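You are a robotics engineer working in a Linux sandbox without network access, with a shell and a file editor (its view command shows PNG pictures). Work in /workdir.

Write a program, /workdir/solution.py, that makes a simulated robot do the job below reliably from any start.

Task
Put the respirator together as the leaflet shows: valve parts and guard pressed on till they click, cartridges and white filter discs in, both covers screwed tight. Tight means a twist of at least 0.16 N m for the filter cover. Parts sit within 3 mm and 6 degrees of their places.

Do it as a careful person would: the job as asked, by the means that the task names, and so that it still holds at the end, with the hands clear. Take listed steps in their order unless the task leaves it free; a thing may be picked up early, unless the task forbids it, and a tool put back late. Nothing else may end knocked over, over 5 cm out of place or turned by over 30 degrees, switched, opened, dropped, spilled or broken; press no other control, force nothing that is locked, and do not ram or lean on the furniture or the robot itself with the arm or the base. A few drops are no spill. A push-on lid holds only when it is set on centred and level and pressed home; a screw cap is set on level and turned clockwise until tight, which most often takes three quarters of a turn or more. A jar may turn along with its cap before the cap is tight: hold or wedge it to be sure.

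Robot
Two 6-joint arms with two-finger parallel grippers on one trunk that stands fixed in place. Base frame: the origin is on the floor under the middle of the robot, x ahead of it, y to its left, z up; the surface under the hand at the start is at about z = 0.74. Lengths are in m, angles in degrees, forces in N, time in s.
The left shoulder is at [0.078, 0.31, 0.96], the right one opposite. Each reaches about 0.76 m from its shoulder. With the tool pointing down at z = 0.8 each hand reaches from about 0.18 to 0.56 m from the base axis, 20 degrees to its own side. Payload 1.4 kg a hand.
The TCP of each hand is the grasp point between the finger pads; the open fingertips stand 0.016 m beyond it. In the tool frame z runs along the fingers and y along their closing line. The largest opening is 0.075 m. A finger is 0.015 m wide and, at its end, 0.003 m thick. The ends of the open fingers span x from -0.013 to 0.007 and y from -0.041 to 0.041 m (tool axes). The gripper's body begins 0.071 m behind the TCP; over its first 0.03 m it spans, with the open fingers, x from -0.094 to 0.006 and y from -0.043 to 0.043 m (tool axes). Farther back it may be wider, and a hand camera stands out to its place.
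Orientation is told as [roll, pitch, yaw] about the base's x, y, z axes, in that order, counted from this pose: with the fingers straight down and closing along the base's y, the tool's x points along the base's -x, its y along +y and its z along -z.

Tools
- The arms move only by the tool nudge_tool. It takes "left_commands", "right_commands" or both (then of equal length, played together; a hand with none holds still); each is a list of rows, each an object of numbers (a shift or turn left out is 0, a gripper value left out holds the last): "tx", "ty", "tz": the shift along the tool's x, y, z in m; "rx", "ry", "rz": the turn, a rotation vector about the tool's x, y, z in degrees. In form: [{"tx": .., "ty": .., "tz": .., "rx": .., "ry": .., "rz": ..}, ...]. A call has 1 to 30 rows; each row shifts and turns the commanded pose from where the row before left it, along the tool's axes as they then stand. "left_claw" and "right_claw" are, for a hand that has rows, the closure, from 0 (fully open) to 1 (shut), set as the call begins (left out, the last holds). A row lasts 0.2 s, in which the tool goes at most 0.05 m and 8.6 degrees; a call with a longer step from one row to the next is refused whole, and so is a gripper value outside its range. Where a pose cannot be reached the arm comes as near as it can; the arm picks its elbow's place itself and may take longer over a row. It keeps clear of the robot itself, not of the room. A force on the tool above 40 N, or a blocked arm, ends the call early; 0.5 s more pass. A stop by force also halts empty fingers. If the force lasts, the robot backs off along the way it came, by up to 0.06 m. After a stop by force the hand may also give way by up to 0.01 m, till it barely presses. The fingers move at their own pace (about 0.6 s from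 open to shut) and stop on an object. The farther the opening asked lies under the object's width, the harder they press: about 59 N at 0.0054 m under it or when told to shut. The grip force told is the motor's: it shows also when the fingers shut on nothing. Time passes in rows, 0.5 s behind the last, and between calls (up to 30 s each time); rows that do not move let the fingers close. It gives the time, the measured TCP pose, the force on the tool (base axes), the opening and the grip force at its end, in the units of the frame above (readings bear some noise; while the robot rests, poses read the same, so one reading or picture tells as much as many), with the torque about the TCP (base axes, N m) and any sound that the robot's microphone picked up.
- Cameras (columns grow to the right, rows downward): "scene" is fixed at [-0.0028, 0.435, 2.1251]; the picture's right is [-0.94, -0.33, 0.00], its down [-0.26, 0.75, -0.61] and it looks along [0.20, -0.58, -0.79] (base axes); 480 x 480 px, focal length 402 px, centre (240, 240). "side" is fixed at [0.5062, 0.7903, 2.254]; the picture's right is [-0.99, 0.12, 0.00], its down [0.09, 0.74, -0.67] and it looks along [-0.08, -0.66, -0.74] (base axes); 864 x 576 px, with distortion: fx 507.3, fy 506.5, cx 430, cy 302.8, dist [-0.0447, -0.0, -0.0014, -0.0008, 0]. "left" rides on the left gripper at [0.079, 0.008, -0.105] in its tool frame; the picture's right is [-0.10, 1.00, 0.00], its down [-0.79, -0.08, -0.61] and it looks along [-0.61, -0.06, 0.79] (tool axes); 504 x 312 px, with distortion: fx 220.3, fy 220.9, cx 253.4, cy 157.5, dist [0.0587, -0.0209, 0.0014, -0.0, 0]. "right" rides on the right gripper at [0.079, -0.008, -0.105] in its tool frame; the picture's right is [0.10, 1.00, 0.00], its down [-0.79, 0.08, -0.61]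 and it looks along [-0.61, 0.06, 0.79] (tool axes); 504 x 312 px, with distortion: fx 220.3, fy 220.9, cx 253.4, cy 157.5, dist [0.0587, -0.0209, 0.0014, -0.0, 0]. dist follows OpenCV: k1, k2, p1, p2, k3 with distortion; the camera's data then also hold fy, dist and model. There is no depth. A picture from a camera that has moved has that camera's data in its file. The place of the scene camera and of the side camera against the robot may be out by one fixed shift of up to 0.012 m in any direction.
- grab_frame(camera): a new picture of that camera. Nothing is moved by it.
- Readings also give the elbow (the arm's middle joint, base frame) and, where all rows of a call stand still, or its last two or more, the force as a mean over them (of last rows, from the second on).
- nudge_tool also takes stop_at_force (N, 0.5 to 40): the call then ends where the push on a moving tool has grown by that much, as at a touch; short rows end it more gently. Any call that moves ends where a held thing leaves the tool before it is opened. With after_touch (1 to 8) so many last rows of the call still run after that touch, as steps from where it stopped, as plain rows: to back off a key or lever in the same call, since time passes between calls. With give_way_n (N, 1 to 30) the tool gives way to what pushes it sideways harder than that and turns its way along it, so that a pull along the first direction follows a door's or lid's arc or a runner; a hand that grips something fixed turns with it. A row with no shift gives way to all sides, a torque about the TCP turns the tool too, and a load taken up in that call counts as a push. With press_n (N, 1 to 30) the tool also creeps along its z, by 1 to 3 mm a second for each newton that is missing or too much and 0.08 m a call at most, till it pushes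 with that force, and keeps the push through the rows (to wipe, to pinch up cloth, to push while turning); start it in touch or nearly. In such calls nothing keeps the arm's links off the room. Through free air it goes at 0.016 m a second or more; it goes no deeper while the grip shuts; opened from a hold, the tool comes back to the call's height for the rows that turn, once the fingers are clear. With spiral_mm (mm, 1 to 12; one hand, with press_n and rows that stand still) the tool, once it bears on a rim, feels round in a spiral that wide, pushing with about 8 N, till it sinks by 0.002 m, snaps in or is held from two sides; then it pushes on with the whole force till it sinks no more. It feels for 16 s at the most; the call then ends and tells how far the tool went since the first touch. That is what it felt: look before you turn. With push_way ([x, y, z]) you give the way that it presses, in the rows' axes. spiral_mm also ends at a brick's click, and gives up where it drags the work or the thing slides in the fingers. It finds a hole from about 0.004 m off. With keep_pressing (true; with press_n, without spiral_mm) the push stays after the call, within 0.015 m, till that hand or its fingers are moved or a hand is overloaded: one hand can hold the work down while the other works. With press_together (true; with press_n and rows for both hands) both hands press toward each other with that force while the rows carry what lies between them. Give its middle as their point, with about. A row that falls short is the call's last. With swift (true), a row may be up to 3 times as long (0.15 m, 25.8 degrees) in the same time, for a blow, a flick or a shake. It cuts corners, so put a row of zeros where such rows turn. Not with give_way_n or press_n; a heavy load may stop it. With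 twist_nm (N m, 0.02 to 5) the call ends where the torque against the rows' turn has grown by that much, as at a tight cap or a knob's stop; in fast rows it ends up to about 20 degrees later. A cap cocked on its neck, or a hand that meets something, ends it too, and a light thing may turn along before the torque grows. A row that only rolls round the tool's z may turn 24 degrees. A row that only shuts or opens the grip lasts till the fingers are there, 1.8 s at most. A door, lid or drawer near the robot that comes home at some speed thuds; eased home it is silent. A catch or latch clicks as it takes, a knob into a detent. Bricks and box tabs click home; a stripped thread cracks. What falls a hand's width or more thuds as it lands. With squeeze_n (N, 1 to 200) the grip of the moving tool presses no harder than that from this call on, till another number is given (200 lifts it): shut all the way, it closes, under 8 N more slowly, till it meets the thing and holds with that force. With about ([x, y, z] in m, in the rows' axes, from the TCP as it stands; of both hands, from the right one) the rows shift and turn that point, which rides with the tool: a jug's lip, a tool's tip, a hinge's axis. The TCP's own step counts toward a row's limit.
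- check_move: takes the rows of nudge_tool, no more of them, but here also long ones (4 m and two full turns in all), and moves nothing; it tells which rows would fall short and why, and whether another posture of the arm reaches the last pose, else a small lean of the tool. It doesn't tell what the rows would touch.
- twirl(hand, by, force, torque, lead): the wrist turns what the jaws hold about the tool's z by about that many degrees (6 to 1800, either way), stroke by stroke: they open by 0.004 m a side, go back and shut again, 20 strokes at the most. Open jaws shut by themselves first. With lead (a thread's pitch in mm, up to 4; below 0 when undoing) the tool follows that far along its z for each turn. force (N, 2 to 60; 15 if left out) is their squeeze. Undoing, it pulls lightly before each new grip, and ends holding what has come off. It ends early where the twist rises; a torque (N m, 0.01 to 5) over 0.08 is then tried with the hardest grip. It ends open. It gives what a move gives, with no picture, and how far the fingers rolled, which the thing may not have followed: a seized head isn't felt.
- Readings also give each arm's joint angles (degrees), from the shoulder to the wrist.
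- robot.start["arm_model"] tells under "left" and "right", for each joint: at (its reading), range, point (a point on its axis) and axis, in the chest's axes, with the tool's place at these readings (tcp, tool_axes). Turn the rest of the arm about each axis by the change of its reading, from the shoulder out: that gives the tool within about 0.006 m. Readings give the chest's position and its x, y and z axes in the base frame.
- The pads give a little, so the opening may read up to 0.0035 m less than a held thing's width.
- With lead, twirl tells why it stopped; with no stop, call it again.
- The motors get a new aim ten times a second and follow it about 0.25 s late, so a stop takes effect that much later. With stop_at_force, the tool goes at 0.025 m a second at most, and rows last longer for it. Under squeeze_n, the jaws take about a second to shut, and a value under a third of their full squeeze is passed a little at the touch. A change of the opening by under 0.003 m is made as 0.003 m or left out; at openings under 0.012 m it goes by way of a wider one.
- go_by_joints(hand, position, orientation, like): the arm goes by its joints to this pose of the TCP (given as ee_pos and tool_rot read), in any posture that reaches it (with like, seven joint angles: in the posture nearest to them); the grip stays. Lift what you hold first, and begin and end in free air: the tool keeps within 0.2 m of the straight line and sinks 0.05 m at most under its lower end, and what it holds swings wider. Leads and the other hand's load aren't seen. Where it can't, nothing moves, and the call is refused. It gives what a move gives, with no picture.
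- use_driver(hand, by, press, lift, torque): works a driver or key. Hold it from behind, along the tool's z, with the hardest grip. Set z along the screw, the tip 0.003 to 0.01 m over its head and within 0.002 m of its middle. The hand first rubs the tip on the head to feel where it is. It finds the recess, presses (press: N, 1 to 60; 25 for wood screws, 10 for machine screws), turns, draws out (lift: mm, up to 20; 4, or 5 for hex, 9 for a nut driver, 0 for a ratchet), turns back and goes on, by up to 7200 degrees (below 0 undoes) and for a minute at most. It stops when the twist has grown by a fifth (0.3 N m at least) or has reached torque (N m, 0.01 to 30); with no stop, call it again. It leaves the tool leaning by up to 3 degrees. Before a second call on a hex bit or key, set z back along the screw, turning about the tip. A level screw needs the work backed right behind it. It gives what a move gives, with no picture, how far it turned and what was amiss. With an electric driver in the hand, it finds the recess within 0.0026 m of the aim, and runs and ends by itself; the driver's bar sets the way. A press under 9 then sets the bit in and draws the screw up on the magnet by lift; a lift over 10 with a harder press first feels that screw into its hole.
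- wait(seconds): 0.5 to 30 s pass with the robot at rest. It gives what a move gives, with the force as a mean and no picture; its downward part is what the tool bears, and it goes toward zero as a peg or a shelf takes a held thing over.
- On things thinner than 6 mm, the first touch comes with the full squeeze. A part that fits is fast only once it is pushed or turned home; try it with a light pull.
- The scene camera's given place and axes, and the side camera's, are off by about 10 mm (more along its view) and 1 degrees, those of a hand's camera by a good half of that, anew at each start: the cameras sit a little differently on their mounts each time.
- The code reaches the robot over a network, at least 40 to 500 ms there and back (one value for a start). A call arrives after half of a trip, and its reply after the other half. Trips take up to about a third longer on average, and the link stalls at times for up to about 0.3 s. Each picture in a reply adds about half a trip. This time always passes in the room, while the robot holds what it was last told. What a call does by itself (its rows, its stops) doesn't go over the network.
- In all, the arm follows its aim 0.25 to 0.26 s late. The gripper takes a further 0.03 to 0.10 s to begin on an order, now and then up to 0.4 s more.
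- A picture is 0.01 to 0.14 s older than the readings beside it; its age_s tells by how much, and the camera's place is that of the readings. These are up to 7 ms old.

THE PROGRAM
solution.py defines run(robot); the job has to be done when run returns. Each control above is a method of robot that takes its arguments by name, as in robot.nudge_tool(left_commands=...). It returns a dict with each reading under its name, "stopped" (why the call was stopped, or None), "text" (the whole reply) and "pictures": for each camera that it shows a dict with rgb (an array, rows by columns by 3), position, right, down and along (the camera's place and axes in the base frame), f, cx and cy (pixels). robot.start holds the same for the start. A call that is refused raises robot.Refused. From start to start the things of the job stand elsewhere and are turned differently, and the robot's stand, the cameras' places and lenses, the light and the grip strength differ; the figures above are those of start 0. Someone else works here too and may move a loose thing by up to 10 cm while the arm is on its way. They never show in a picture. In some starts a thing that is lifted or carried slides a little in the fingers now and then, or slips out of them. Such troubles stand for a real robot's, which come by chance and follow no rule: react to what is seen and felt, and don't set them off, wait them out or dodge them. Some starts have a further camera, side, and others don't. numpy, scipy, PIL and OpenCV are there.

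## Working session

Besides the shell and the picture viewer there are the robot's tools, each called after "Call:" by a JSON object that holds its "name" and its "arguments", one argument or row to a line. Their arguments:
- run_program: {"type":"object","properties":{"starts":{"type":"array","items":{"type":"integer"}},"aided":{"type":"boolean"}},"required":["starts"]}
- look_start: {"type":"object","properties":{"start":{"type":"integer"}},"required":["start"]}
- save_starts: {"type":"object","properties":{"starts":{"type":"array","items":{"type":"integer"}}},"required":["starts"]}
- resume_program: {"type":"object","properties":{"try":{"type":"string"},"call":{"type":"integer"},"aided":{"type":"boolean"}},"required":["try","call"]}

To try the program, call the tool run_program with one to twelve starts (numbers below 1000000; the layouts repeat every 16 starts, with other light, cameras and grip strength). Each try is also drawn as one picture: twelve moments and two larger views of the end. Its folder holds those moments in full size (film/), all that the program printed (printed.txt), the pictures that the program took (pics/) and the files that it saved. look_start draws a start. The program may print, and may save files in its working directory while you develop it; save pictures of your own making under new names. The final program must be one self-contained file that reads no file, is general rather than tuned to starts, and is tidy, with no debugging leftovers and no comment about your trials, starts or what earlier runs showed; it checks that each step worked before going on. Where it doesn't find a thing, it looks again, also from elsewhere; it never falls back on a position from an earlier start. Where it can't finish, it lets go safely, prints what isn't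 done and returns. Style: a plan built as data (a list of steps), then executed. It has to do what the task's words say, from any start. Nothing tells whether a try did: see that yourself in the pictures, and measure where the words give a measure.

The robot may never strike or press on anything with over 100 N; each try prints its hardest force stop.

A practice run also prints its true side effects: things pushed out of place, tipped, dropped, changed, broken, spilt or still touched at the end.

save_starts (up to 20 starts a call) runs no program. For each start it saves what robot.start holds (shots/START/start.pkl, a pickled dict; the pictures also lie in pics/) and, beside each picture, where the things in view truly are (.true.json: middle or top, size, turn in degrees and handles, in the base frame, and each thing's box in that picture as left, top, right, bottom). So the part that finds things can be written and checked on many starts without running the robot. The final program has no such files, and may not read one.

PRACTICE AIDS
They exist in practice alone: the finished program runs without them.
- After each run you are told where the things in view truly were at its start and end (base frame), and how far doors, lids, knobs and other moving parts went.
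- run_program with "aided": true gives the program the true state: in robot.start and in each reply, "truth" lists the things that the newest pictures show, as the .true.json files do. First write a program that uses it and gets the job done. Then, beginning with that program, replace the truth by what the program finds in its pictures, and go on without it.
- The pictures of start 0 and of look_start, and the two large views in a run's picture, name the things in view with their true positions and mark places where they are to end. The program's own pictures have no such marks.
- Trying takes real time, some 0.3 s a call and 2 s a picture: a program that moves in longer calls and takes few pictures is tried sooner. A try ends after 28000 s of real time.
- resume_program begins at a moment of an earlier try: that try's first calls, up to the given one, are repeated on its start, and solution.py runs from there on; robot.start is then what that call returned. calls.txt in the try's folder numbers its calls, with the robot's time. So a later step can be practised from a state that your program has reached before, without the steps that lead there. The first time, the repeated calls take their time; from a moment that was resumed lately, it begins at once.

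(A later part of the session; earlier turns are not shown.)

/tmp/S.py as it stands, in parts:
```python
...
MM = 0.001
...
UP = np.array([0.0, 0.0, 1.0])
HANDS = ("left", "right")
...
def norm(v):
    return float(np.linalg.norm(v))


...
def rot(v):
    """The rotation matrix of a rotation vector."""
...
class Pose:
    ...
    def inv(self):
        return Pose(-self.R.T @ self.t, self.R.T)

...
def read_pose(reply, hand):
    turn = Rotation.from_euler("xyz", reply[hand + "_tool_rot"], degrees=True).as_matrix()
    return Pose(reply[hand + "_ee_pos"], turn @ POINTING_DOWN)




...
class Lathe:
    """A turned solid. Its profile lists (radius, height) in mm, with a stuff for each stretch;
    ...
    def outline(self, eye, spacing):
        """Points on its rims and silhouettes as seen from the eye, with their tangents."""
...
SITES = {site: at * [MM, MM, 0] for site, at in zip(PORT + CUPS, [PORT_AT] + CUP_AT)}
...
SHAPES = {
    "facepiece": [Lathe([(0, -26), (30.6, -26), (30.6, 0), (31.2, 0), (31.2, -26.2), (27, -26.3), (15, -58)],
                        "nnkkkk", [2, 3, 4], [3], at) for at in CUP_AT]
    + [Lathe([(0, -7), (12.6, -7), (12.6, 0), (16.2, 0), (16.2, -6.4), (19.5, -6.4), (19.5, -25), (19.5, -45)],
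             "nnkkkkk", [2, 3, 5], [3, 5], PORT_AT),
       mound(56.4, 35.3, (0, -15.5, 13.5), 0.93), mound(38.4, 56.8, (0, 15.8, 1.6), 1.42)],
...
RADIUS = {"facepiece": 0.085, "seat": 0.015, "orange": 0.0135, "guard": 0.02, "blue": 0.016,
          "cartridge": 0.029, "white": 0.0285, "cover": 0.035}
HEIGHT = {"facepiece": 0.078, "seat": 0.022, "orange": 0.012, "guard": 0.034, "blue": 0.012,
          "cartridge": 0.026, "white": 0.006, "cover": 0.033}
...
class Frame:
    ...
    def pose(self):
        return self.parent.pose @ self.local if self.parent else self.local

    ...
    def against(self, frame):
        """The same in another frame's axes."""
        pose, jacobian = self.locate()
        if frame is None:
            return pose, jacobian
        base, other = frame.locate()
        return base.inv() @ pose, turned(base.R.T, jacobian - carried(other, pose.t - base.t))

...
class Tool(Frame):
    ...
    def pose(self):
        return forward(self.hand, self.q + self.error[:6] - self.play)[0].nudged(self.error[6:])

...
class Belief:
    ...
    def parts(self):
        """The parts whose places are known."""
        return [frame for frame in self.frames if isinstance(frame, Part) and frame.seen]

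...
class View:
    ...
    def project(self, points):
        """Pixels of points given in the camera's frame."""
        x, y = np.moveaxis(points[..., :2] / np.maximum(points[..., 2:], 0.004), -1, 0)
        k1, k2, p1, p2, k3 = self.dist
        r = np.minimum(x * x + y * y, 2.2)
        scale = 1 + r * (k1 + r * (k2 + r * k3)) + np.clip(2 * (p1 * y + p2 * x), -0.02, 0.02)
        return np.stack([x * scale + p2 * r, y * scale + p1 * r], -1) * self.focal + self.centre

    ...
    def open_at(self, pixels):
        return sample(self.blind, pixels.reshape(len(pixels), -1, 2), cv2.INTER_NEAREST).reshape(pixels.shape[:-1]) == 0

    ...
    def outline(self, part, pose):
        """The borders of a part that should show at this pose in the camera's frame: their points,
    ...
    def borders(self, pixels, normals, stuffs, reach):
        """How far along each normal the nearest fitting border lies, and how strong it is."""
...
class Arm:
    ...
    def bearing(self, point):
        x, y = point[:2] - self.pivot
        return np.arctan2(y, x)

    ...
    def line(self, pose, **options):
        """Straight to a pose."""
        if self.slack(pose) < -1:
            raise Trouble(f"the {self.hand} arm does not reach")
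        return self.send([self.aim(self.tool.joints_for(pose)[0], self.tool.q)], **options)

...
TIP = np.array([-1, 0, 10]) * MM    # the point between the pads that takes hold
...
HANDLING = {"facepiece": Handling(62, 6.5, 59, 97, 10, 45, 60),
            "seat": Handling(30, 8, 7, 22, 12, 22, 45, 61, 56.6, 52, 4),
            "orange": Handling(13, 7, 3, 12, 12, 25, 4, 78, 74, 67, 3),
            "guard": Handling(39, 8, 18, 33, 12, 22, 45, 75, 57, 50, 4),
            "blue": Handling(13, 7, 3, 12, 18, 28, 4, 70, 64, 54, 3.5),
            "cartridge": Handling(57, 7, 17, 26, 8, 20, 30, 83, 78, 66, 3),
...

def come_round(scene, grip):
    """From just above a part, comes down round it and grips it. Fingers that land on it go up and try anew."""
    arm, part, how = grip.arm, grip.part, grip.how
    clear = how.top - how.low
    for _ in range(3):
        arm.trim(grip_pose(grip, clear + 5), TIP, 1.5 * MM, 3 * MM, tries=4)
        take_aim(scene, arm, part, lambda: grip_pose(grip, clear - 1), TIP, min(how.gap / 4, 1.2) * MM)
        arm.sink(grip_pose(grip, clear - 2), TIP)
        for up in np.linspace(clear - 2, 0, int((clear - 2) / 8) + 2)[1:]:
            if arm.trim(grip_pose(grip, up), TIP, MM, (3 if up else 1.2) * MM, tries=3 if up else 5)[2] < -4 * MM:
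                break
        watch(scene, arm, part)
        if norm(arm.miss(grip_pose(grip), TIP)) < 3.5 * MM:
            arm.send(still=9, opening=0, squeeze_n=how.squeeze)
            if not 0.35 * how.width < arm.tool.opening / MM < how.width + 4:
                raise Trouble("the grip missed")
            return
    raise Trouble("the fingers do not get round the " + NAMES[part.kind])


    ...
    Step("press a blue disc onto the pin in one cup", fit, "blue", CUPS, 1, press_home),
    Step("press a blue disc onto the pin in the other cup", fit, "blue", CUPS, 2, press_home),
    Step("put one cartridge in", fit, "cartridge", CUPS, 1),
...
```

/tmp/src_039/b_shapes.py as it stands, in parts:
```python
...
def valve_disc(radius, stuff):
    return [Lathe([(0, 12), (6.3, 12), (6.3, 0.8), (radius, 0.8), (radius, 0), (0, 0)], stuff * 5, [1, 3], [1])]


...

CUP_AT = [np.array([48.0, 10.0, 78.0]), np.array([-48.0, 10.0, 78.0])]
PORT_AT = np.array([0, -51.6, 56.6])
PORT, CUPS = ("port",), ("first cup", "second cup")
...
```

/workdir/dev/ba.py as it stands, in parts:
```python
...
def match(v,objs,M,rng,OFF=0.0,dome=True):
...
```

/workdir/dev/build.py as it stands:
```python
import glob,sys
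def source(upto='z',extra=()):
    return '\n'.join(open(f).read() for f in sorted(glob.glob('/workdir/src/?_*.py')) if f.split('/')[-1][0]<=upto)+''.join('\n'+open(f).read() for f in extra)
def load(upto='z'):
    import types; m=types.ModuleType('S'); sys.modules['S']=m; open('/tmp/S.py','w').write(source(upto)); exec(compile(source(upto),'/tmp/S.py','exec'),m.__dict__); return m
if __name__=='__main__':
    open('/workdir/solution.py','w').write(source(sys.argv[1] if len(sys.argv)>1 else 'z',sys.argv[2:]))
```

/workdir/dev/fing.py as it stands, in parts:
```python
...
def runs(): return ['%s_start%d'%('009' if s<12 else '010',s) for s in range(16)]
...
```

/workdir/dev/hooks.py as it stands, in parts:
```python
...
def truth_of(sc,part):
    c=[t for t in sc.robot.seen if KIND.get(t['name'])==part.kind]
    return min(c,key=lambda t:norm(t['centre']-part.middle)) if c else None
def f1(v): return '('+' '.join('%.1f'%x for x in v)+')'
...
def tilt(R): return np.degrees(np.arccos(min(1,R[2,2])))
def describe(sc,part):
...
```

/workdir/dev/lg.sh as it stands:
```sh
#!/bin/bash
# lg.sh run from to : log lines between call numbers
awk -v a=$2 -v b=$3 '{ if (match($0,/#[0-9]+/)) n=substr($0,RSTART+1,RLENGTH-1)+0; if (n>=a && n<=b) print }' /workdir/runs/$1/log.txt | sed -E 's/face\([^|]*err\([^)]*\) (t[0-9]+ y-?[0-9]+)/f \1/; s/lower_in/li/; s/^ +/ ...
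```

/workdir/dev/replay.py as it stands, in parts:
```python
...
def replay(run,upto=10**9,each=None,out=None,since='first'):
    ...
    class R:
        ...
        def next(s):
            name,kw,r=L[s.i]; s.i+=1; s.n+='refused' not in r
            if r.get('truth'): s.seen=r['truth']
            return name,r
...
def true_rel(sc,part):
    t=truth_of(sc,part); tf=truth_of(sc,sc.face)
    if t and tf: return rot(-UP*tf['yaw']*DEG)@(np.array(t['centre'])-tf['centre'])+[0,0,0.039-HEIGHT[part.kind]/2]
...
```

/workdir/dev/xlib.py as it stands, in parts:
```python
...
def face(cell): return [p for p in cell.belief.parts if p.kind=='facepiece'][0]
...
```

```bash
cd /workdir; cat > dev/bias.py <<'E'
import re,sys,numpy as np,glob
np.set_printoptions(precision=1,suppress=True)
for run in sys.argv[1:]:
    rows={}; hand=None; tr={}
    for l in open(f'/workdir/runs/{run}/log.txt'):
        m=re.match(r'#\d+ (lower_in|descend|take_aim):\d+ ([lr]) face\((\S+) (\S+) \S+\) t\d+ y(\S+) err\S+ \S+ \S+ t(\d+) y\S+ s\S+ \| (\w+) on\(([^)]*)\) t(\S+) true\(([^)]*)\) t(\d+)',l)
        if l.startswith('>> ') and 'lower_in' in l: key=l.split()[1]
        if m and m[6]=='0':
            e=np.array(m[8].split(),float); t=np.array(m[10].split(),float)
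            if t[2]>110: continue
            b=np.arctan2(float(m[4])-(300 if m[2]=='l' else -300),float(m[3])-60)-np.radians(float(m[5]))
            d=e-t; rows.setdefault((key,m[7],m[2]),[]).append([d[0]*np.cos(b)+d[1]*np.sin(b),-d[0]*np.sin(b)+d[1]*np.cos(b),d[2],float(m[9]),float(m[11])])
    print(run[-2:],' '.join('%s%s:%d[%+.1f %+.1f %+.1f t%.0f/%.0f]'%(k[1][:2],k[2],len(v),*np.median(v,0)) for k,v in rows.items()))
E
python3 dev/bias.py $(cd runs; ls -d 039*); echo; for s in 17 20 24 25 26 27 28 29 30 31; do grep -E '^#[0-9]+ take:(1530|1532) ' runs/039_start$s/log.txt | sed -E 's/^#[0-9]+ take:15[0-9]+ . ([a-z]{2})[a-z]*\([^)]*\) t([0-9]+) (y[-0-9]+ )?err\([^)]*\) t([0-9]+).*/\1\2\/\4/' | awk 'NR%2==0' | tr '\n' ' '; echo; done
```

```text
17 ser:7[+0.0 -0.2 +0.8 t1/1] orr:7[+0.2 -0.1 -1.6 t1/1] gur:10[+0.4 -0.3 -0.9 t1/1] blr:11[-0.2 +0.8 -1.2 t1/7] bll:9[-1.3 -0.9 -0.3 t1/8] cal:9[+0.3 -1.0 -1.8 t1/0] car:8[+0.3 +0.4 -1.5 t1/1] whr:3[+0.0 +0.7 +0.4 t1/1] whl:4[-1.3 -1.3 +2.6 t1/0] col:8[-1.4 -1.2 +0.9 t2/0] cor:11[-0.4 +0.4 +1.1 t0/0]
20 sel:7[-0.7 -0.2 +0.2 t1/0] orl:7[-1.0 +0.1 -1.6 t2/1] gul:11[-0.5 +0.6 -2.3 t37/2] blr:18[+0.2 +0.3 -0.6 t3/5] bll:64[-2.0 -0.9 +1.8 t2/8] bll:40[-1.3 -0.9 +1.5 t2/6] car:8[+0.7 +0.5 -0.8 t1/1] cal:8[+0.3 -0.0 -1.6 t1/1] whr:4[-0.2 +0.4 +2.2 t1/1] whl:4[-0.1 -0.9 +2.1 t0/1] cor:14[-1.0 +0.6 +1.0 t1/1] col:17[+0.1 -1.0 +0.1 t0/0]
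24 ser:6[+1.8 +0.6 +0.1 t1/1] orr:41[-0.6 +2.9 -1.5 t1/2] gur:9[+2.3 +1.0 -1.5 t1/1] blr:11[+1.1 -0.5 -0.7 t2/6]
25 ser:7[+0.1 +0.0 -0.1 t1/1] orr:7[-0.5 -0.2 -0.9 t2/1] gur:10[+0.0 +0.5 -2.1 t1/2] blr:10[-1.6 -0.2 +1.1 t1/5]
26 ser:7[-0.8 -0.7 +1.1 t1/1] orr:7[+0.2 +0.1 -1.3 t2/1] gur:12[-0.3 -0.2 -1.0 t1/2] blr:9[-1.1 +0.5 +0.3 t3/8] blr:16[-1.6 -1.2 +1.0 t3/7] car:9[+0.8 +0.0 -0.9 t1/0] car:8[+0.3 -0.0 -0.0 t1/0] whr:4[+0.5 +0.3 +1.5 t1/1] whl:3[+0.3 -0.4 +0.1 t0/2] cor:8[-0.6 +0.5 +0.7 t1/1] col:9[-1.0 -0.7 +0.7 t2/1]
27 ser:9[-0.4 -0.8 +0.5 t1/1] orr:7[-0.3 +0.2 -0.6 t4/1] gur:9[+0.4 -0.2 -1.6 t1/2] blr:9[-1.6 +0.5 +0.4 t2/7] blr:11[-0.4 -0.1 -0.3 t2/5] car:8[+1.1 +0.2 -0.9 t1/1] cal:10[+0.7 -0.9 -1.0 t1/0] whr:6[-0.4 +0.4 +1.9 t1/0] whl:4[+0.9 -1.1 +0.3 t0/1] cor:38[-1.9 +0.5 +0.8 t3/3] col:9[-1.2 -1.1 +0.6 t1/0]
28 ser:6[+0.0 -0.1 +1.0 t1/2] orr:9[+0.2 -0.1 -1.2 t1/1] gur:10[-1.0 +0.3 +0.0 t1/1] blr:11[-0.8 +0.2 -0.5 t1/7] blr:9[-0.8 -1.1 -0.2 t1/7] car:8[+1.7 +0.6 -1.7 t1/1] cal:8[+0.3 -0.2 -1.8 t1/1] whr:5[+1.7 +0.8 -0.5 t1/2] whl:6[+1.2 -0.7 -0.2 t1/1] col:8[-0.2 -0.4 +0.0 t1/0] cor:12[+0.1 +0.2 +0.2 t0/0]
29 ser:8[+0.2 +0.0 +0.3 t1/1] orr:9[+2.3 +0.1 -2.8 t2/1] gur:16[+1.9 +1.7 -0.8 t1/1] blr:9[+1.1 -0.4 -1.2 t0/6] bll:10[+0.5 -0.3 -0.8 t2/6] car:8[+0.7 -0.0 -1.5 t1/1] cal:8[+1.3 +0.3 -1.4 t1/1] whr:6[+1.5 -0.5 +0.1 t0/1] whl:3[+0.7 +0.5 +2.3 t1/1] cor:10[+0.6 -0.7 +0.0 t1/1] col:15[-0.5 -1.0 +1.6 t2/1]
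30 ser:7[-0.5 -0.8 +0.7 t0/1] orr:7[+0.0 -0.2 -1.9 t3/2] gur:11[-0.4 -0.1 -1.0 t1/2] blr:9[+0.5 -0.0 +0.1 t1/8] blr:19[-0.7 -0.2 -0.1 t1/8] car:8[+1.3 +0.1 -0.8 t1/0] car:8[+0.9 -1.0 -0.4 t1/1] whr:5[-0.1 -0.3 +1.6 t0/1] whl:4[+0.2 +0.2 +2.4 t0/1] cor:9[-0.4 -0.2 +0.7 t2/1] col:9[+0.0 -0.1 +0.6 t2/1]
31 ser:7[-0.2 +0.4 +1.0 t1/1] orr:8[-0.2 -0.4 -1.2 t1/2] gur:9[+0.3 +0.2 -0.7 t2/2] blr:10[-0.7 +0.5 -0.1 t2/7] blr:10[-0.9 -1.0 -0.2 t1/8] car:10[+1.1 +0.5 -0.9 t1/0] car:10[+0.1 +0.2 -0.4 t1/0] whl:5[-0.8 -0.0 +1.7 t1/1] whr:4[+1.1 -0.5 +0.9 t1/1] col:9[+0.4 -0.1 -0.5 t1/1] cor:11[-0.1 -0.6 +0.5 t0/0]

se6/5 or1/0 gu0/0 fa3/0 bl27/28 bl18/19 bl7/0 ca13/14 ca12/12 wh1/0 wh0/0 co11/11 #794 take:1532 r cove on(0.0 -0.0 76.0) t0.0 true(0.5 0.5 74.5) t0 y43 s-,- | cove(597 -419 813) t12 err(6 9 -2) t12 s75 F(-0 1 -2) w68.8 #834 take:1532 r cove on(0.0 -0.0 76.0) t0.0 true(0.5 0.5 74.5) t0 y43 s-,- | cove(420 -320 819) t1 err(3 5 -0) t0 s80 F(-1 -1 -1) w68.7 
se0/0 or1/0 gu1/0 fa5/4 bl7/7 bl7/0 ca9/10 ca1/1 wh0/1 wh0/0 co1/0 #1189 take:1532 l cove on(-0.0 -0.0 76.0) t0.0 true(-0.3 0.7 74.5) t0 y129 s-,- | cove(540 313 817) t1 err(-11 -5 -0) t0 s77 F(0 1 -2) w68.6 
se1/0 or0/0 gu0/0 fa2/1 bl4/0 
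se1/1 or1/0 gu1/0 fa2/1 bl4/0 
fa1/1 se1/0 or1/0 gu0/0 fa2/1 bl6/0 bl5/1 ca1/0 ca1/1 ca3/4 wh1/0 wh0/0 co1/0 co11/11 
se1/0 or1/0 gu1/0 fa3/0 bl4/1 bl3/0 ca1/0 ca2/2 wh0/0 wh0/0 co1/0 co11/11 
fa3/2 se1/0 or1/0 gu1/0 fa0/1 bl5/0 bl7/1 ca2/2 ca1/0 wh3/0 wh1/0 co2/2 #805 take:1532 r cove on(0.0 0.0 76.0) t0.0 true(0.8 0.8 74.5) t0 y11 s-,- | cove(660 -346 818) t0 err(-3 -9 -0) t0 s79 F(-2 0 -2) w68.4 #847 take:1532 r cove on(-0.1 -0.1 73.9) t0.2 true(0.5 -0.2 74.5) t0 y11 s-,- | cove(421 -270 821) t1 err(-2 -5 2) t0 s72 F(-1 0 -3) w68.4 
fa2/2 se2/0 or1/1 gu1/0 fa1/1 bl5/0 bl4/2 ca3/3 ca0/0 wh1/2 wh0/0 co1/0 co1/0 
fa2/1 se1/0 or1/0 gu0/0 fa2/1 bl5/0 bl5/0 ca10/11 ca1/0 wh1/0 wh0/0 co1/0 co1/0 
fa1/1 se1/1 or1/0 gu0/0 fa0/1 bl20/20 bl4/0 bl5/1 ca1/0 ca1/1 fa2/1 wh0/0 wh1/0 co9/9 #893 take:1532 r cove on(-0.0 -0.0 76.0) t0.0 true(0.2 -0.1 74.5) t0 y24 s-,- | cove(624 -351 816) t1 err(6 1 0) t0 s80 F(-2 -0 -3) w68.6 
```

```bash
cd /workdir; dev/lg.sh 039_start20 160 232 200 | grep -E 'guar' | sed -E 's/^(#[0-9]+) ([a-z_]+):[0-9]+/\1 \2/' | head -30; cat > dev/t43.py <<'E'
from replay import *
run=sys.argv[1]; since=int(sys.argv[2]); kind=sys.argv[3]; want=list(map(int,sys.argv[4:])); ims=[]
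def each(sc,who,arm,parts,bad):
    if sc.robot.n in want:
        v=sc.view; p=arm.held or parts[0]; pose=p.against(v.camera)[0]; c=v.project(pose(UP*HEIGHT[p.kind]/2)).astype(int); r=int(RADIUS[p.kind]*1.5*220/pose.t[2]); k=max(1,240//r)
        im=cv2.resize(cv2.getRectSubPix(v.rgb,(2*r+1,2*r+1),tuple(map(float,c))),None,fx=k,fy=k,interpolation=cv2.INTER_CUBIC).clip(0,255); im=(255*(im/255)**0.7).astype(np.uint8)
        X,n,s=v.outline(p,pose); U=v.project(pose(X))
        for u,o in zip(U,v.open_at(U)): cv2.circle(im,tuple(np.round((u-c+r+.5)*k-.5).astype(int)),2,(255,0,0) if o else (255,255,0),-1)
        ims.append(cv2.resize(im[::-1,::-1,::-1],(440,440))); print(sc.robot.n,describe(sc,p))
replay(run,max(want),each,None,since); cv2.imwrite('/tmp/m.jpg',np.hstack(ims))
E
cd dev; OMP_NUM_THREADS=1 python3 t43.py 039_start20 388 blue 407 411 422
```

```text
#161 take l guar(391 -57 818) t1 err(-10 -6 1) t0 s100 F(1 -2 -3) w38.6
#164 li l f t0 y-90 s72 | guar on(1.9 -0.4 130.0) t2.1 true(2.0 -1.4 131.0) t1 s81 F(-7 4 -3) w38.6
#166 li l f t0 y-90 s77 | guar on(1.0 -1.2 89.4) t1.2 true(1.0 -1.4 91.0) t1 s78 F(8 -7 1) w38.6
#168 li l f t0 y-90 s81 | guar on(0.7 2.0 84.7) t2.2 true(1.0 1.6 86.0) t1 s81 F(5 -4 0) w38.6
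#177 li l f t0 y-90 s79 | guar on(0.2 0.1 77.1) t1.3 true(1.0 -0.4 79.0) t1 s69 F(1 -0 0) w38.6
#182 descend l f t0 y-90 s85 | guar on(-1.2 -1.6 74.3) t0.9 true(-1.0 -2.4 76.0) t2 s65,60! F(2 -2 0) w38.6
#187 take_aim l f t0 y-90 s84 | guar on(-0.5 -0.6 61.2) t0.6 true(-0.0 -0.4 63.0) t2 s71 F(7 -6 0) w38.6
#193 take_aim l f t0 y-90 s87 | guar on(-2.8 -1.8 60.9) t37.2 true(1.0 0.6 64.0) t2 s57,60 F(-5 4 -2) w38.6
#200 take_aim l f t0 y-89 s81 | guar on(-1.0 -0.7 62.2) t37.5 true(1.1 0.6 65.0) t2 s25!,25!,38! F(-4 3 -2) w38.6
#207 take_aim l f t0 y-89 s75 | guar on(-0.9 -0.5 62.3) t37.5 true(1.1 1.6 65.0) t2 s42!,42!,44! F(-2 0 -1) w38.6
#216 li l f t0 y-89 s82 | guar on(-1.3 -1.0 55.3) t37.1 true(0.1 0.6 58.0) t2 s47!,47!,36! F(-3 2 2) w38.6
#220 descend l f t0 y-89 s73 | guar on(-1.2 -1.1 49.7) t36.6 true(1.1 0.6 52.0) t3 s38!,38!,30! F(3 -3 1) w38.6
#223 li l f t0 y-89 s74 | guar on(0.3 0.5 47.8) t38.5 true(1.1 0.6 51.0) t3 s32!,32!,61 F(-4 3 4) w38.6
#230 leave_on l f t0 y-89 s78 | guar on(-0.0 0.1 49.4) t0.8 true(0.1 -0.4 50.0) t0 s84 F(5 -4 0) w48.4
#232 leave_on l f t0 y-89 s66 | guar on(0.3 0.2 48.9) t0.8 true(0.1 -0.4 50.0) t0 s68 F(2 -3 -1) w48.4
407 blue(419 123 754) t2 err(-11 -6 -0) t0
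411 blue(417 123 807) t7 err(-11 -6 -1) t0
422 blue on(-0.1 -0.4 72.8) t1.5 true(-1.0 -0.0 74.0) t9
```

View /tmp/m.jpg

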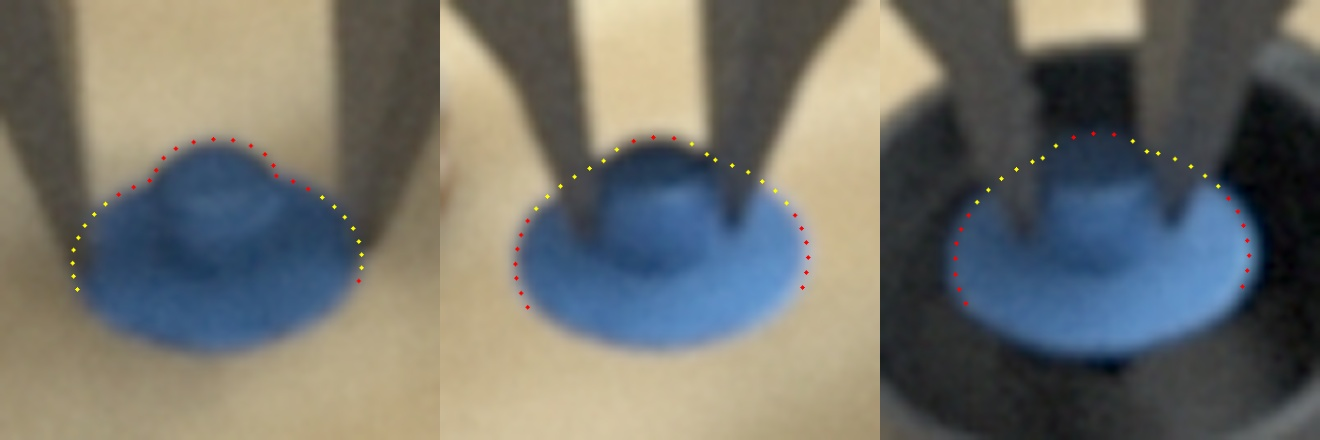

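```bash
cd /workdir; sed -i 's/stuff \* 5, \[1, 3\], \[1\])/stuff * 5, [1, 3, 4], [1])/' src/b_shapes.py; grep -n "stuff \* 5" src/b_shapes.py; cd dev; OMP_NUM_THREADS=1 python3 t43.py 039_start20 388 blue 407 411 422 &
cat > /workdir/dev/slips.py <<'E'
import sys,pickle,numpy as np; sys.path.insert(0,'/workdir/dev')
import build
exec(build.source('z',[]))
np.set_printoptions(precision=1,suppress=True,linewidth=200)
for run in sys.argv[1:]:
  L=[l for l in pickle.load(open(f'/workdir/runs/{run}/log.pkl','rb')) if 'refused' not in l[2]]
  last=None; prev={}; out=[]
  for n,(name,kw,r) in enumerate(L):
    if 'right_ee_pos' in r:
        last=r
        for h in HANDS:
            if h+'_claw' in kw: prev.pop(h,None); prev[h+'shut']=kw[h+'_claw']==1 and r[h+'_gripper_width']>0.003
    if name=='grab_frame' and r.get('truth') and prev.get((h:=kw['camera'])+'shut'):
        T=read_pose(last,h); c=[t for t in r['truth'] if 'board' not in t['name'] and 'leafl' not in t['name']]
        t=min(c,key=lambda t:norm(t['centre']-T(TIP))) if h not in prev else min([t for t in c if t['name']==prev[h][0]],key=lambda t:norm(t['centre']-T(TIP)),default=None)
        if t is None: continue
        p=T.inv()(np.array(t['centre']))*1000
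        if h in prev and norm(p-prev[h][1])>2.6: out.append('%d %s %s'%(n,t['name'].split()[-2][:4]+t['name'].split()[-1][:3],p-prev[h][1]))
        prev[h]=(t['name'],p)
  print(run,'; '.join(out))
E
OMP_NUM_THREADS=1 python3 slips.py $(cd ../runs; ls -d 039*) | cut -c1-700; wait
```

```text
77:    return [Lathe([(0, 12), (6.3, 12), (6.3, 0.8), (radius, 0.8), (radius, 0), (0, 0)], stuff * 5, [1, 3, 4], [1])]
039_start17 110 valvdis [1.4 2.3 0.1]; 233 respfac [-1.9 -0.2  5.1]; 293 valvdis [-3.6  2.6  2.7]; 367 valvdis [1.4 2.4 1.2]; 369 valvdis [-0.9 -3.  -0. ]; 474 filtcar [-2.5 -6.8 -4.1]; 603 filtdis [-2.9  0.7  0.4]; 695 filtcov [-0.2  3.7 -0.5]; 837 filtcov [-0.2 -1.3  2.3]; 839 filtcov [0.7 2.7 0.2]
039_start20 122 valvdis [1.3 0.9 2.2]; 164 valvgua [-2.7 -3.4 -0.6]; 267 respfac [ 4.6 -0.4  4.3]; 269 respfac [0.7 2.5 0.3]; 310 valvdis [ 0.4 -8.3  1.2]; 928 filtcar [3.4 1.3 0.9]; 984 filtdis [ 0.3 -7.7  2.3]; 1030 filtdis [6.3 6.1 0.8]; 1090 filtcov [-1.2 -2.2  1.6]; 1192 filtcov [5.7 6.3 1.1]; 1194 filtcov [-0.2 -2.8  0.3]
039_start24 58 valvsea [-4.3  7.6 -0. ]; 115 valvdis [-12.9 -18.3   3.8]; 155 valvdis [0.4 2.6 1. ]; 243 valvdis [ 2.2 -1.2  0.7]; 305 valvgua [ 1.4 -3.7 -1.3]; 381 respfac [-26.8  -5.3  -0.3]; 417 valvdis [ -0.2 -13.9  -2. ]
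039_start25 287 valvdis [-0.5 -2.7 -0.5]
039_start26 60 respfac [ 3.3 -0.1  3. ]; 63 respfac [-22.9   4.5  -0.8]; 65 respfac [ 2.7  0.4 -0.6]; 102 valvsea [-2.7  8.6 -0.6]; 163 valvdis [ 2.4  6.8 -2.1]; 220 valvgua [-0.9  3.3  0.3]; 312 respfac [-16.8   1.3  -0.1]; 352 valvdis [-5.4  8.8 -0.6]; 417 valvdis [0.5 0.6 3. ]; 420 valvdis [-3.3 -9.6  1.9]; 511 filtcar [-1.  -3.8  0.4]; 637 filtcar [-3.6  0.3  3. ]; 640 filtcar [-5.7  4.5 -1.7]; 691 filtdis [ -0.9 -10.6  -0.9]; 778 filtcov [ 0.4 -6.5  0.7]; 780 filtcov [-0.9  2.5  0.1]; 855 filtcov [-2.4 -1.2  0.2]
039_start27 258 respfac [-2.9 -0.2 -1.3]; 302 valvdis [-1.   5.4  2.5]; 365 valvdis [-1.8  2.  -0.6]; 439 filtcar [-1.4  4.5  0. ]; 558 filtdis [-0.7  5.8  1.5]; 611 filtdis [2.8 1.  2.5]; 661 filtcov [-1.6  6.   1. ]; 865 filtcov [3.9 2.2 2.6]
039_start28 108 valvsea [-2.9  2.8 -0.5]; 112 valvsea [ 0.5 -3.6  0.3]; 237 valvgua [-1.4  2.2  0.8]; 447 valvdis [-2.   2.4 -2.3]; 449 valvdis [-1.5 -2.7 -0.8]; 809 filtcov [-0.8 -2.6 -1.3]
039_start29 59 respfac [5.6 2.8 3.2]; 108 valvsea [-4.   5.7 -3.2]; 168 valvdis [-6.2 -2.4 -0.7]; 175 valvdis [ 3.2 -0.   3.1]; 177 valvdis [-3.6 -0.3 -2.6]; 241 valvgua [ 0.4  4.4 -2.5]; 353 respfac [ 1.3 -2.7  1.5]; 459 valvdis [1.9 4.1 0.1]; 590 filtcar [ 1.9  5.1 -0.2]; 639 filtdis [ 2.8 -3.   0.2]; 683 filtdis [1.8 6.1 0.9]; 733 filtcov [ 2.5 -1.9 -0.2]; 804 filtcov [ 1.7  9.4 -0. ]; 806 filtcov [ 0.3 -3.1  1. ]
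039_start30 104 valvsea [-2.4  2.  -0.7]; 179 valvdis [-2.3  1.9 -0.7]; 321 respfac [-3.8 -2.7  0.7]; 440 valvdis [2.5 0.9 0.9]; 546 filtcar [-3.4 -0.8 -2.8]; 691 filtdis [-3.2 -5.   3.5]; 803 filtcov [-3.3 -6.   3.1]
039_start31 344 valvdis [1.9 4.1 0.9]; 418 valvdis [ 2.8 -0.9  4.4]; 459 valvdis [0.9 1.7 2.2]; 604 filtcar [-1.5  3.4 -3.3]; 676 valvdis [-4.3 -2.8  0.5]; 771 filtdis [2.1 3.7 2.2]; 896 filtcov [-0.2  5.2  0.6]
407 blue(419 123 754) t1 err(-11 -6 -0) t0
411 blue(418 123 808) t3 err(-10 -6 -0) t0
422 blue on(-0.4 -0.8 73.4) t11.6 true(-1.0 -0.0 74.0) t9
```

View /tmp/m.jpg

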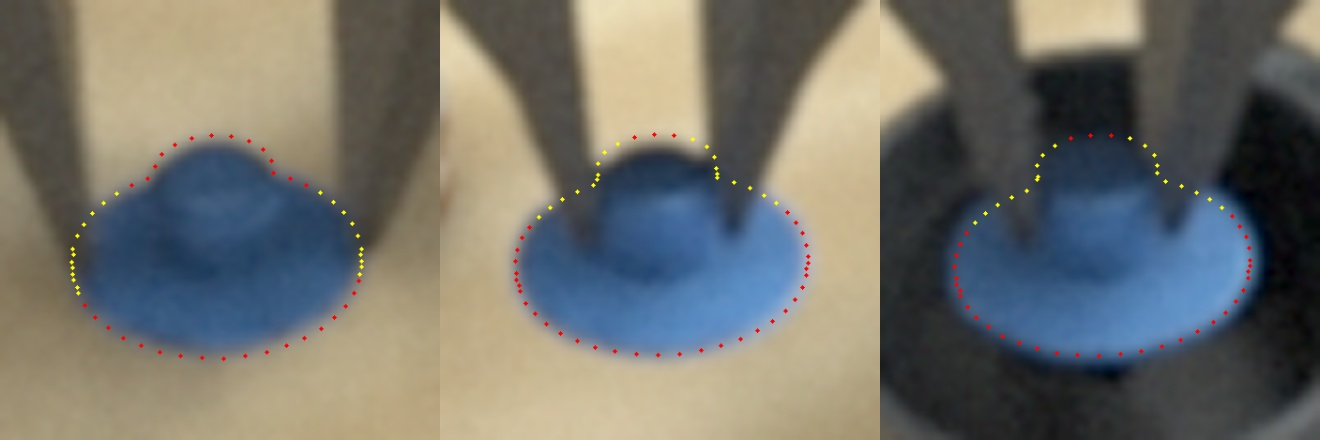

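```bash
cd /workdir/dev; cat > t44.py <<'E'
import pickle,glob,numpy as np
D={}
for f in glob.glob('/workdir/runs/039*/log.pkl'):
    seen=set()
    for name,kw,r in pickle.load(open(f,'rb')):
        T=r.get('truth') or []; F=[t for t in T if 'facep' in t['name']]
        if not F or F[0]['tilt']>0: continue
        F=F[0]; a=np.radians(F['yaw']); R=np.array([[np.cos(a),np.sin(a)],[-np.sin(a),np.cos(a)]])
        for t in T:
            for nm,z in (('blue',0.021),('cartr',0.040),('cover',0.047),('seat',0.024),('guard',0.028)):
                if nm in t['name'] and abs(t['centre'][2]-F['centre'][2]-z)<0.0012:
                    p=R@(np.array(t['centre'][:2])-F['centre'][:2])*1000; k=(nm,tuple(t['centre']),tuple(F['centre']),F['yaw'])
                    if k not in seen and np.linalg.norm(p)<60: seen.add(k); D.setdefault((nm,int(np.sign(p[0])*(abs(p[0])>20))),[]).append(p)
for k in sorted(D): print(k,len(D[k]),np.mean(D[k],0).round(2),np.std(D[k],0).round(2))
E
python3 t44.py; cat > t45.py <<'E'
from replay import *
import S
h=float(sys.argv[1]); th=float(sys.argv[2]); r=float(sys.argv[3])
S.SHAPES['blue']=[Lathe([(0,h),(6.3,h),(6.3,th),(r,th),(r,0),(0,0)],'b'*5,[1,3,4],[1])]
for run,since,end in (('039_start20',388,445),('039_start31',None,0),('039_start28',None,0),('039_start30',None,0)):
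    if since is None:
        ls=[l for l in open(f'/workdir/runs/{run}/log.txt') if l.startswith('>> ')]; i=max(i for i,l in enumerate(ls) if 'other cup' in l); since=int(ls[i].split()[1][1:]); end=int(next(l for l in ls[i:] if 'lower_in' in l).split()[1][1:])+30
    rows=[]; pre=[]
    def each(sc,who,arm,parts,bad):
        p=arm.held or parts[0]; t=truth_of(sc,p)
        if p.kind!='blue' or not t: return
        if who in('take',) and arm.held or who=='come_round':
            pre.append(np.degrees((rot(-UP*arm.bearing(p.pose.t))@p.pose.R[:,2])[0]))
        tr=true_rel(sc,p)
        if arm.held and who!='take' and tr is not None and tr[2]<0.085:
            rel=p.against(sc.face)[0]; d=sc.face.pose.R@(rel(UP*HEIGHT[p.kind]/2)-UP*HEIGHT[p.kind]/2-tr); rows.append([*(rot(-UP*arm.bearing(p.pose.t))@d*1000),tilt(p.pose.R)-t['tilt']])
    replay(run,end,each,None,since); print(sys.argv[1:],run[-2:],'tilt out',f1(pre),'err',f1(np.mean(rows,0)))
E
(OMP_NUM_THREADS=1 python3 t45.py 12 0.8 15.9 & OMP_NUM_THREADS=1 python3 t45.py 11.2 0.8 15.9; wait)
```

```text
('blue', -1) 221 [-47.93  10.29] [0.48 0.51]
('blue', 1) 226 [48.   10.32] [0.46 0.53]
('cartr', -1) 200 [-47.87  10.46] [0.62 0.55]
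('cartr', 1) 198 [48.08 10.38] [0.62 0.66]
('cover', -1) 100 [-47.94  10.21] [0.46 0.49]
('cover', 1) 84 [48.03 10.39] [0.41 0.51]
('guard', 0) 280 [ 3.000e-02 -5.168e+01] [0.52 0.47]
('seat', 0) 324 [ 3.000e-02 -5.169e+01] [0.53 0.47]
['11.2', '0.8', '15.9'] 20 tilt out (-0.8 3.7 3.7) err (0.2 -0.9 0.4 3.7)
['11.2', '0.8', '15.9'] 31 tilt out (0.2 2.1 1.8) err (-0.4 -0.8 0.3 0.8)
['11.2', '0.8', '15.9'] 28 tilt out (-1.1 1.0 -0.7) err (-0.2 -0.8 0.3 2.3)
['11.2', '0.8', '15.9'] 30 tilt out (-1.3 -1.3 -0.8) err (0.4 -0.1 -0.1 0.1)
['12', '0.8', '15.9'] 20 tilt out (-0.9 2.9 2.9) err (0.3 -0.9 0.3 3.9)
['12', '0.8', '15.9'] 31 tilt out (-0.1 2.9 3.0) err (-0.1 -0.7 -0.4 2.4)
['12', '0.8', '15.9'] 28 tilt out (-1.3 1.2 -0.3) err (-0.1 -0.7 0.0 3.1)
['12', '0.8', '15.9'] 30 tilt out (-1.8 -1.8 -0.5) err (0.5 -0.2 -0.5 1.2)
```

```bash
cd /workdir; sed -i 's/\[(0, 12), (6.3, 12), (6.3, 0.8)/[(0, 11.4), (6.3, 11.4), (6.3, 0.8)/; s/\[48.0, 10.0, 78.0\]), np.array(\[-48.0, 10.0, 78.0\]/[48.0, 10.3, 78.0]), np.array([-48.0, 10.3, 78.0]/; s/\[0, -51.6, 56.6\]/[0, -51.7, 56.6]/' src/b_shapes.py; cat > dev/t46.py <<'E'
from replay import *
run=sys.argv[1]; since=int(sys.argv[2]); want=list(map(int,sys.argv[3:])); ims=[]
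def each(sc,who,arm,parts,bad):
    if sc.robot.n in want:
        v=sc.view; k=4; x0,y0,w,h=70,10,360,230
        im=cv2.resize(v.rgb[y0:y0+h,x0:x0+w],None,fx=k,fy=k,interpolation=cv2.INTER_CUBIC).clip(0,255); im=(255*(im/255)**0.55).astype(np.uint8)
        for p in (sc.face,arm.held):
            pose=p.against(v.camera)[0]; X,n,s=v.outline(p,pose); U=v.project(pose(X)); off,st=v.borders(U,n,s,2)
            for u,o,d,nn,g in zip(U,v.open_at(U),off,n,st):
                a=tuple(np.round((u-[x0,y0]+.5)*k-.5).astype(int))
                if o:
                    cv2.circle(im,a,1,(255,0,0) if g>2.5 else (255,255,0),-1)
                    if g>2.5: cv2.line(im,a,tuple(np.round((u+4*d*nn-[x0,y0]+.5)*k-.5).astype(int)),(0,255,0),1)
        ims.append(im[::-1,::-1,::-1]); print(sc.robot.n,describe(sc,arm.held))
replay(run,max(want),each,None,since); cv2.imwrite('/tmp/m.jpg',np.vstack(ims))
E
cd dev; OMP_NUM_THREADS=1 python3 t46.py 039_start20 388 424
```

```text
424 blue on(-1.9 -2.5 68.9) t12.7 true(-2.0 -1.3 68.0) t10
```

View /tmp/m.jpg

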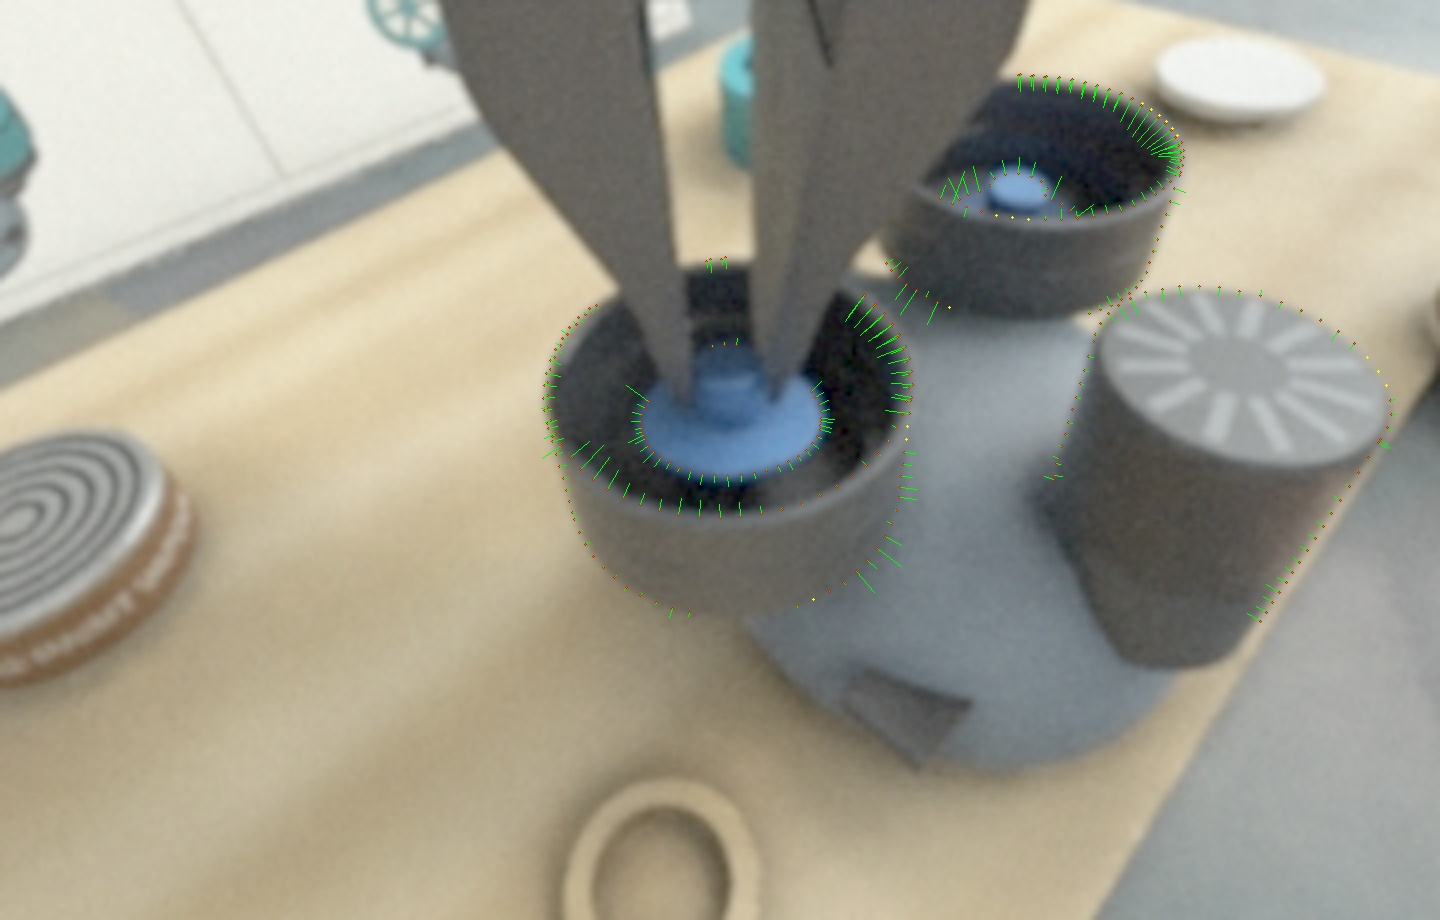

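```bash
cd /workdir/dev; cat > t47.py <<'E'
"""t47.py tag 'python statements' runs... : bias of the held part against the facepiece, by kind"""
from replay import *
import S
exec(sys.argv[2],S.__dict__); rows=[]
for run in sys.argv[3:]:
    ls=[l.split() for l in open(f'/workdir/runs/{run}/log.txt') if l.startswith('>> ')]
    end=int(next((l[1] for l in ls if l[2]=='tighten'),ls[-1][1])[1:]); cur={}
    def each(sc,who,arm,parts,bad):
        p=arm.held
        if not p or p is sc.face or who not in('lower_in','descend','take_aim') or parts[0] is not sc.face: return
        tr=true_rel(sc,p); how=HANDLING[p.kind]
        if tr is None or tr[2]>(how.above+8)*MM or truth_of(sc,sc.face)['tilt']: return
        rel=p.against(sc.face)[0]; d=(rel(UP*HEIGHT[p.kind]/2)-UP*HEIGHT[p.kind]/2-tr)*1000; w=rot(-UP*arm.bearing(p.pose.t))@sc.face.pose.R@d
        site=min(SITES.values(),key=lambda x:norm(x[:2]-rel.t[:2])); c=cur.setdefault(p,[])
        if len(c)<8: c.append([w[0],w[1],-d[:2]@site[:2]/norm(site),d[2],np.mean(sc.view.found.get(sc.face,np.nan)),np.mean(sc.view.found.get(p,np.nan))])
    replay(run,end,each)
    rows+=[(run,p.kind,np.mean(c,0)) for p,c in cur.items()]
pickle.dump(rows,open('/tmp/b_%s_%s.pkl'%(sys.argv[1],sys.argv[3]),'wb'))
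E
cat > t48.py <<'E'
import sys,glob,pickle,numpy as np
for tag in sys.argv[1:]:
    rows=[r for f in glob.glob('/tmp/b_%s_*.pkl'%tag) for r in pickle.load(open(f,'rb'))]; print(tag,'   out side mid z | sd | rms xy | shares')
    for k in ('seat','orange','guard','blue','cartridge','white','cover'):
        d=np.array([r[2] for r in rows if r[1]==k]); print('  %-9s %2d'%(k,len(d)),' '.join('%+.1f'%x for x in d.mean(0)[:4]),'|',' '.join('%.1f'%x for x in d.std(0)[:4]),'| %.2f |'%np.sqrt((d[:,:2]**2).sum(1).mean()),np.nanmean(d[:,4:],0).round(2) if k!='orange' else '')
E
cat > cal.sh <<'E'
#!/bin/bash
cd /workdir/dev; export OMP_NUM_THREADS=1; rm -f /tmp/b_$1_*
python3 t47.py $1 "$2" ${A:-039_start17 039_start26 039_start28 039_start29} & python3 t47.py $1 "$2" ${B:-039_start20 039_start27 039_start30 039_start31}; wait; python3 t48.py $1
E
chmod +x cal.sh; time ./cal.sh base "" 2>&1 | tail -12
```

```text
base    out side mid z | sd | rms xy | shares
  seat       8 -0.2 -0.0 -0.5 +1.0 | 0.6 0.4 0.4 0.4 | 0.72 | [0.83 0.94]
  orange     8 +0.4 +0.1 -0.3 -0.9 | 0.8 0.5 0.7 0.6 | 0.99 | 
  guard      8 +25.3 +4.1 -18.7 +2.3 | 43.7 19.8 32.2 6.0 | 54.42 | [0.76 0.88]
  blue      16 -0.1 -0.1 +0.5 +0.4 | 0.7 0.5 0.4 0.6 | 0.87 | [0.83 0.99]
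  cartridge 16 +0.6 +0.1 +0.5 -0.9 | 0.5 0.5 0.4 0.4 | 0.92 | [0.83 0.92]
  white     16 +0.3 -0.1 +0.5 +1.3 | 0.9 0.6 0.6 0.9 | 1.13 | [0.81 0.93]
  cover     16 +54.0 +0.7 -67.2 +10.5 | 130.1 198.7 139.2 39.8 | 243.52 | [0.73 0.8 ]
real	2m23.512s
user	4m29.493s
sys	0m1.923s
```

```bash
cd /workdir/dev; python3 - <<'E'
import glob,pickle,numpy as np
for f in glob.glob('/tmp/b_base_*.pkl'):
    for r in pickle.load(open(f,'rb')):
        if r[1] in('guard','cover'): print(r[0],r[1],r[2].round(1))
E
grep -n "'@part'\|def load_state" replay.py hooks.py | cut -c1-150
```

```text
039_start17 guard [ 0.7 -0.2  0.7 -1.   0.9  1. ]
039_start17 cover [-1.2 -0.9  0.3  1.5  0.8  0.8]
039_start17 cover [-0.6  0.2  0.   1.5  0.9  0.8]
039_start26 guard [-0.6 -0.1 -0.5 -0.7  0.9  0.9]
039_start26 cover [  15.3  309.7 -108.3   95.7    0.7    nan]
039_start26 cover [ 272.6 -370.2 -415.   -79.     0.5    nan]
039_start28 guard [-0.6  0.4 -0.6  0.1  0.9  0.9]
039_start28 cover [ 0.1 -0.6  0.5  0.8  0.7  0.8]
039_start28 cover [0.2 0.5 0.5 0.8 0.8 0.8]
039_start29 guard [ 1.9  2.3 -1.  -1.6  0.7  0.9]
039_start29 cover [  96.7  481.6 -129.    99.6    0.5    nan]
039_start29 cover [ 4.832e+02 -4.081e+02 -4.264e+02  4.210e+01  4.000e-01        nan]
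039_start20 guard [-0.6  0.3 -0.2 -2.1  0.8  0.6]
039_start20 cover [-0.9  1.   0.5  1.3  0.8  0.8]
039_start20 cover [-0.5 -0.4  0.2  1.6  0.8  0.9]
039_start27 guard [114.1 -22.7 -61.2  14.3   0.6   nan]
039_start27 cover [-0.6  0.7  0.8  1.2  0.8  0.7]
039_start27 cover [-1.  -0.8 -0.4  1.   0.8  0.9]
039_start30 guard [ 1.4  0.2 -0.8 -1.5  0.7  1. ]
039_start30 cover [-0.2 -0.2 -0.3  0.7  0.8  0.8]
039_start30 cover [ 0.  -0.3  0.1  1.1  0.8  0.9]
039_start31 guard [ 85.9  52.5 -85.7  10.5   0.6   nan]
039_start31 cover [ 0.5 -0.3  0.5 -0.7  0.7  0.8]
039_start31 cover [ 1.  -0.1  0.5 -0.6  0.8  0.7]
replay.py:27:            return {'@part':lambda:sc.parts[x[1]],'@tool':lambda:sc.arms[x[1]].tool,'@arm':lambda:sc.arms[x[1]],'@scene':lambda:sc,'@beli
hooks.py:83:def load_state(sc,d):
hooks.py:126:    if isinstance(x,Part): return ('@part',sc.parts.index(x))
```

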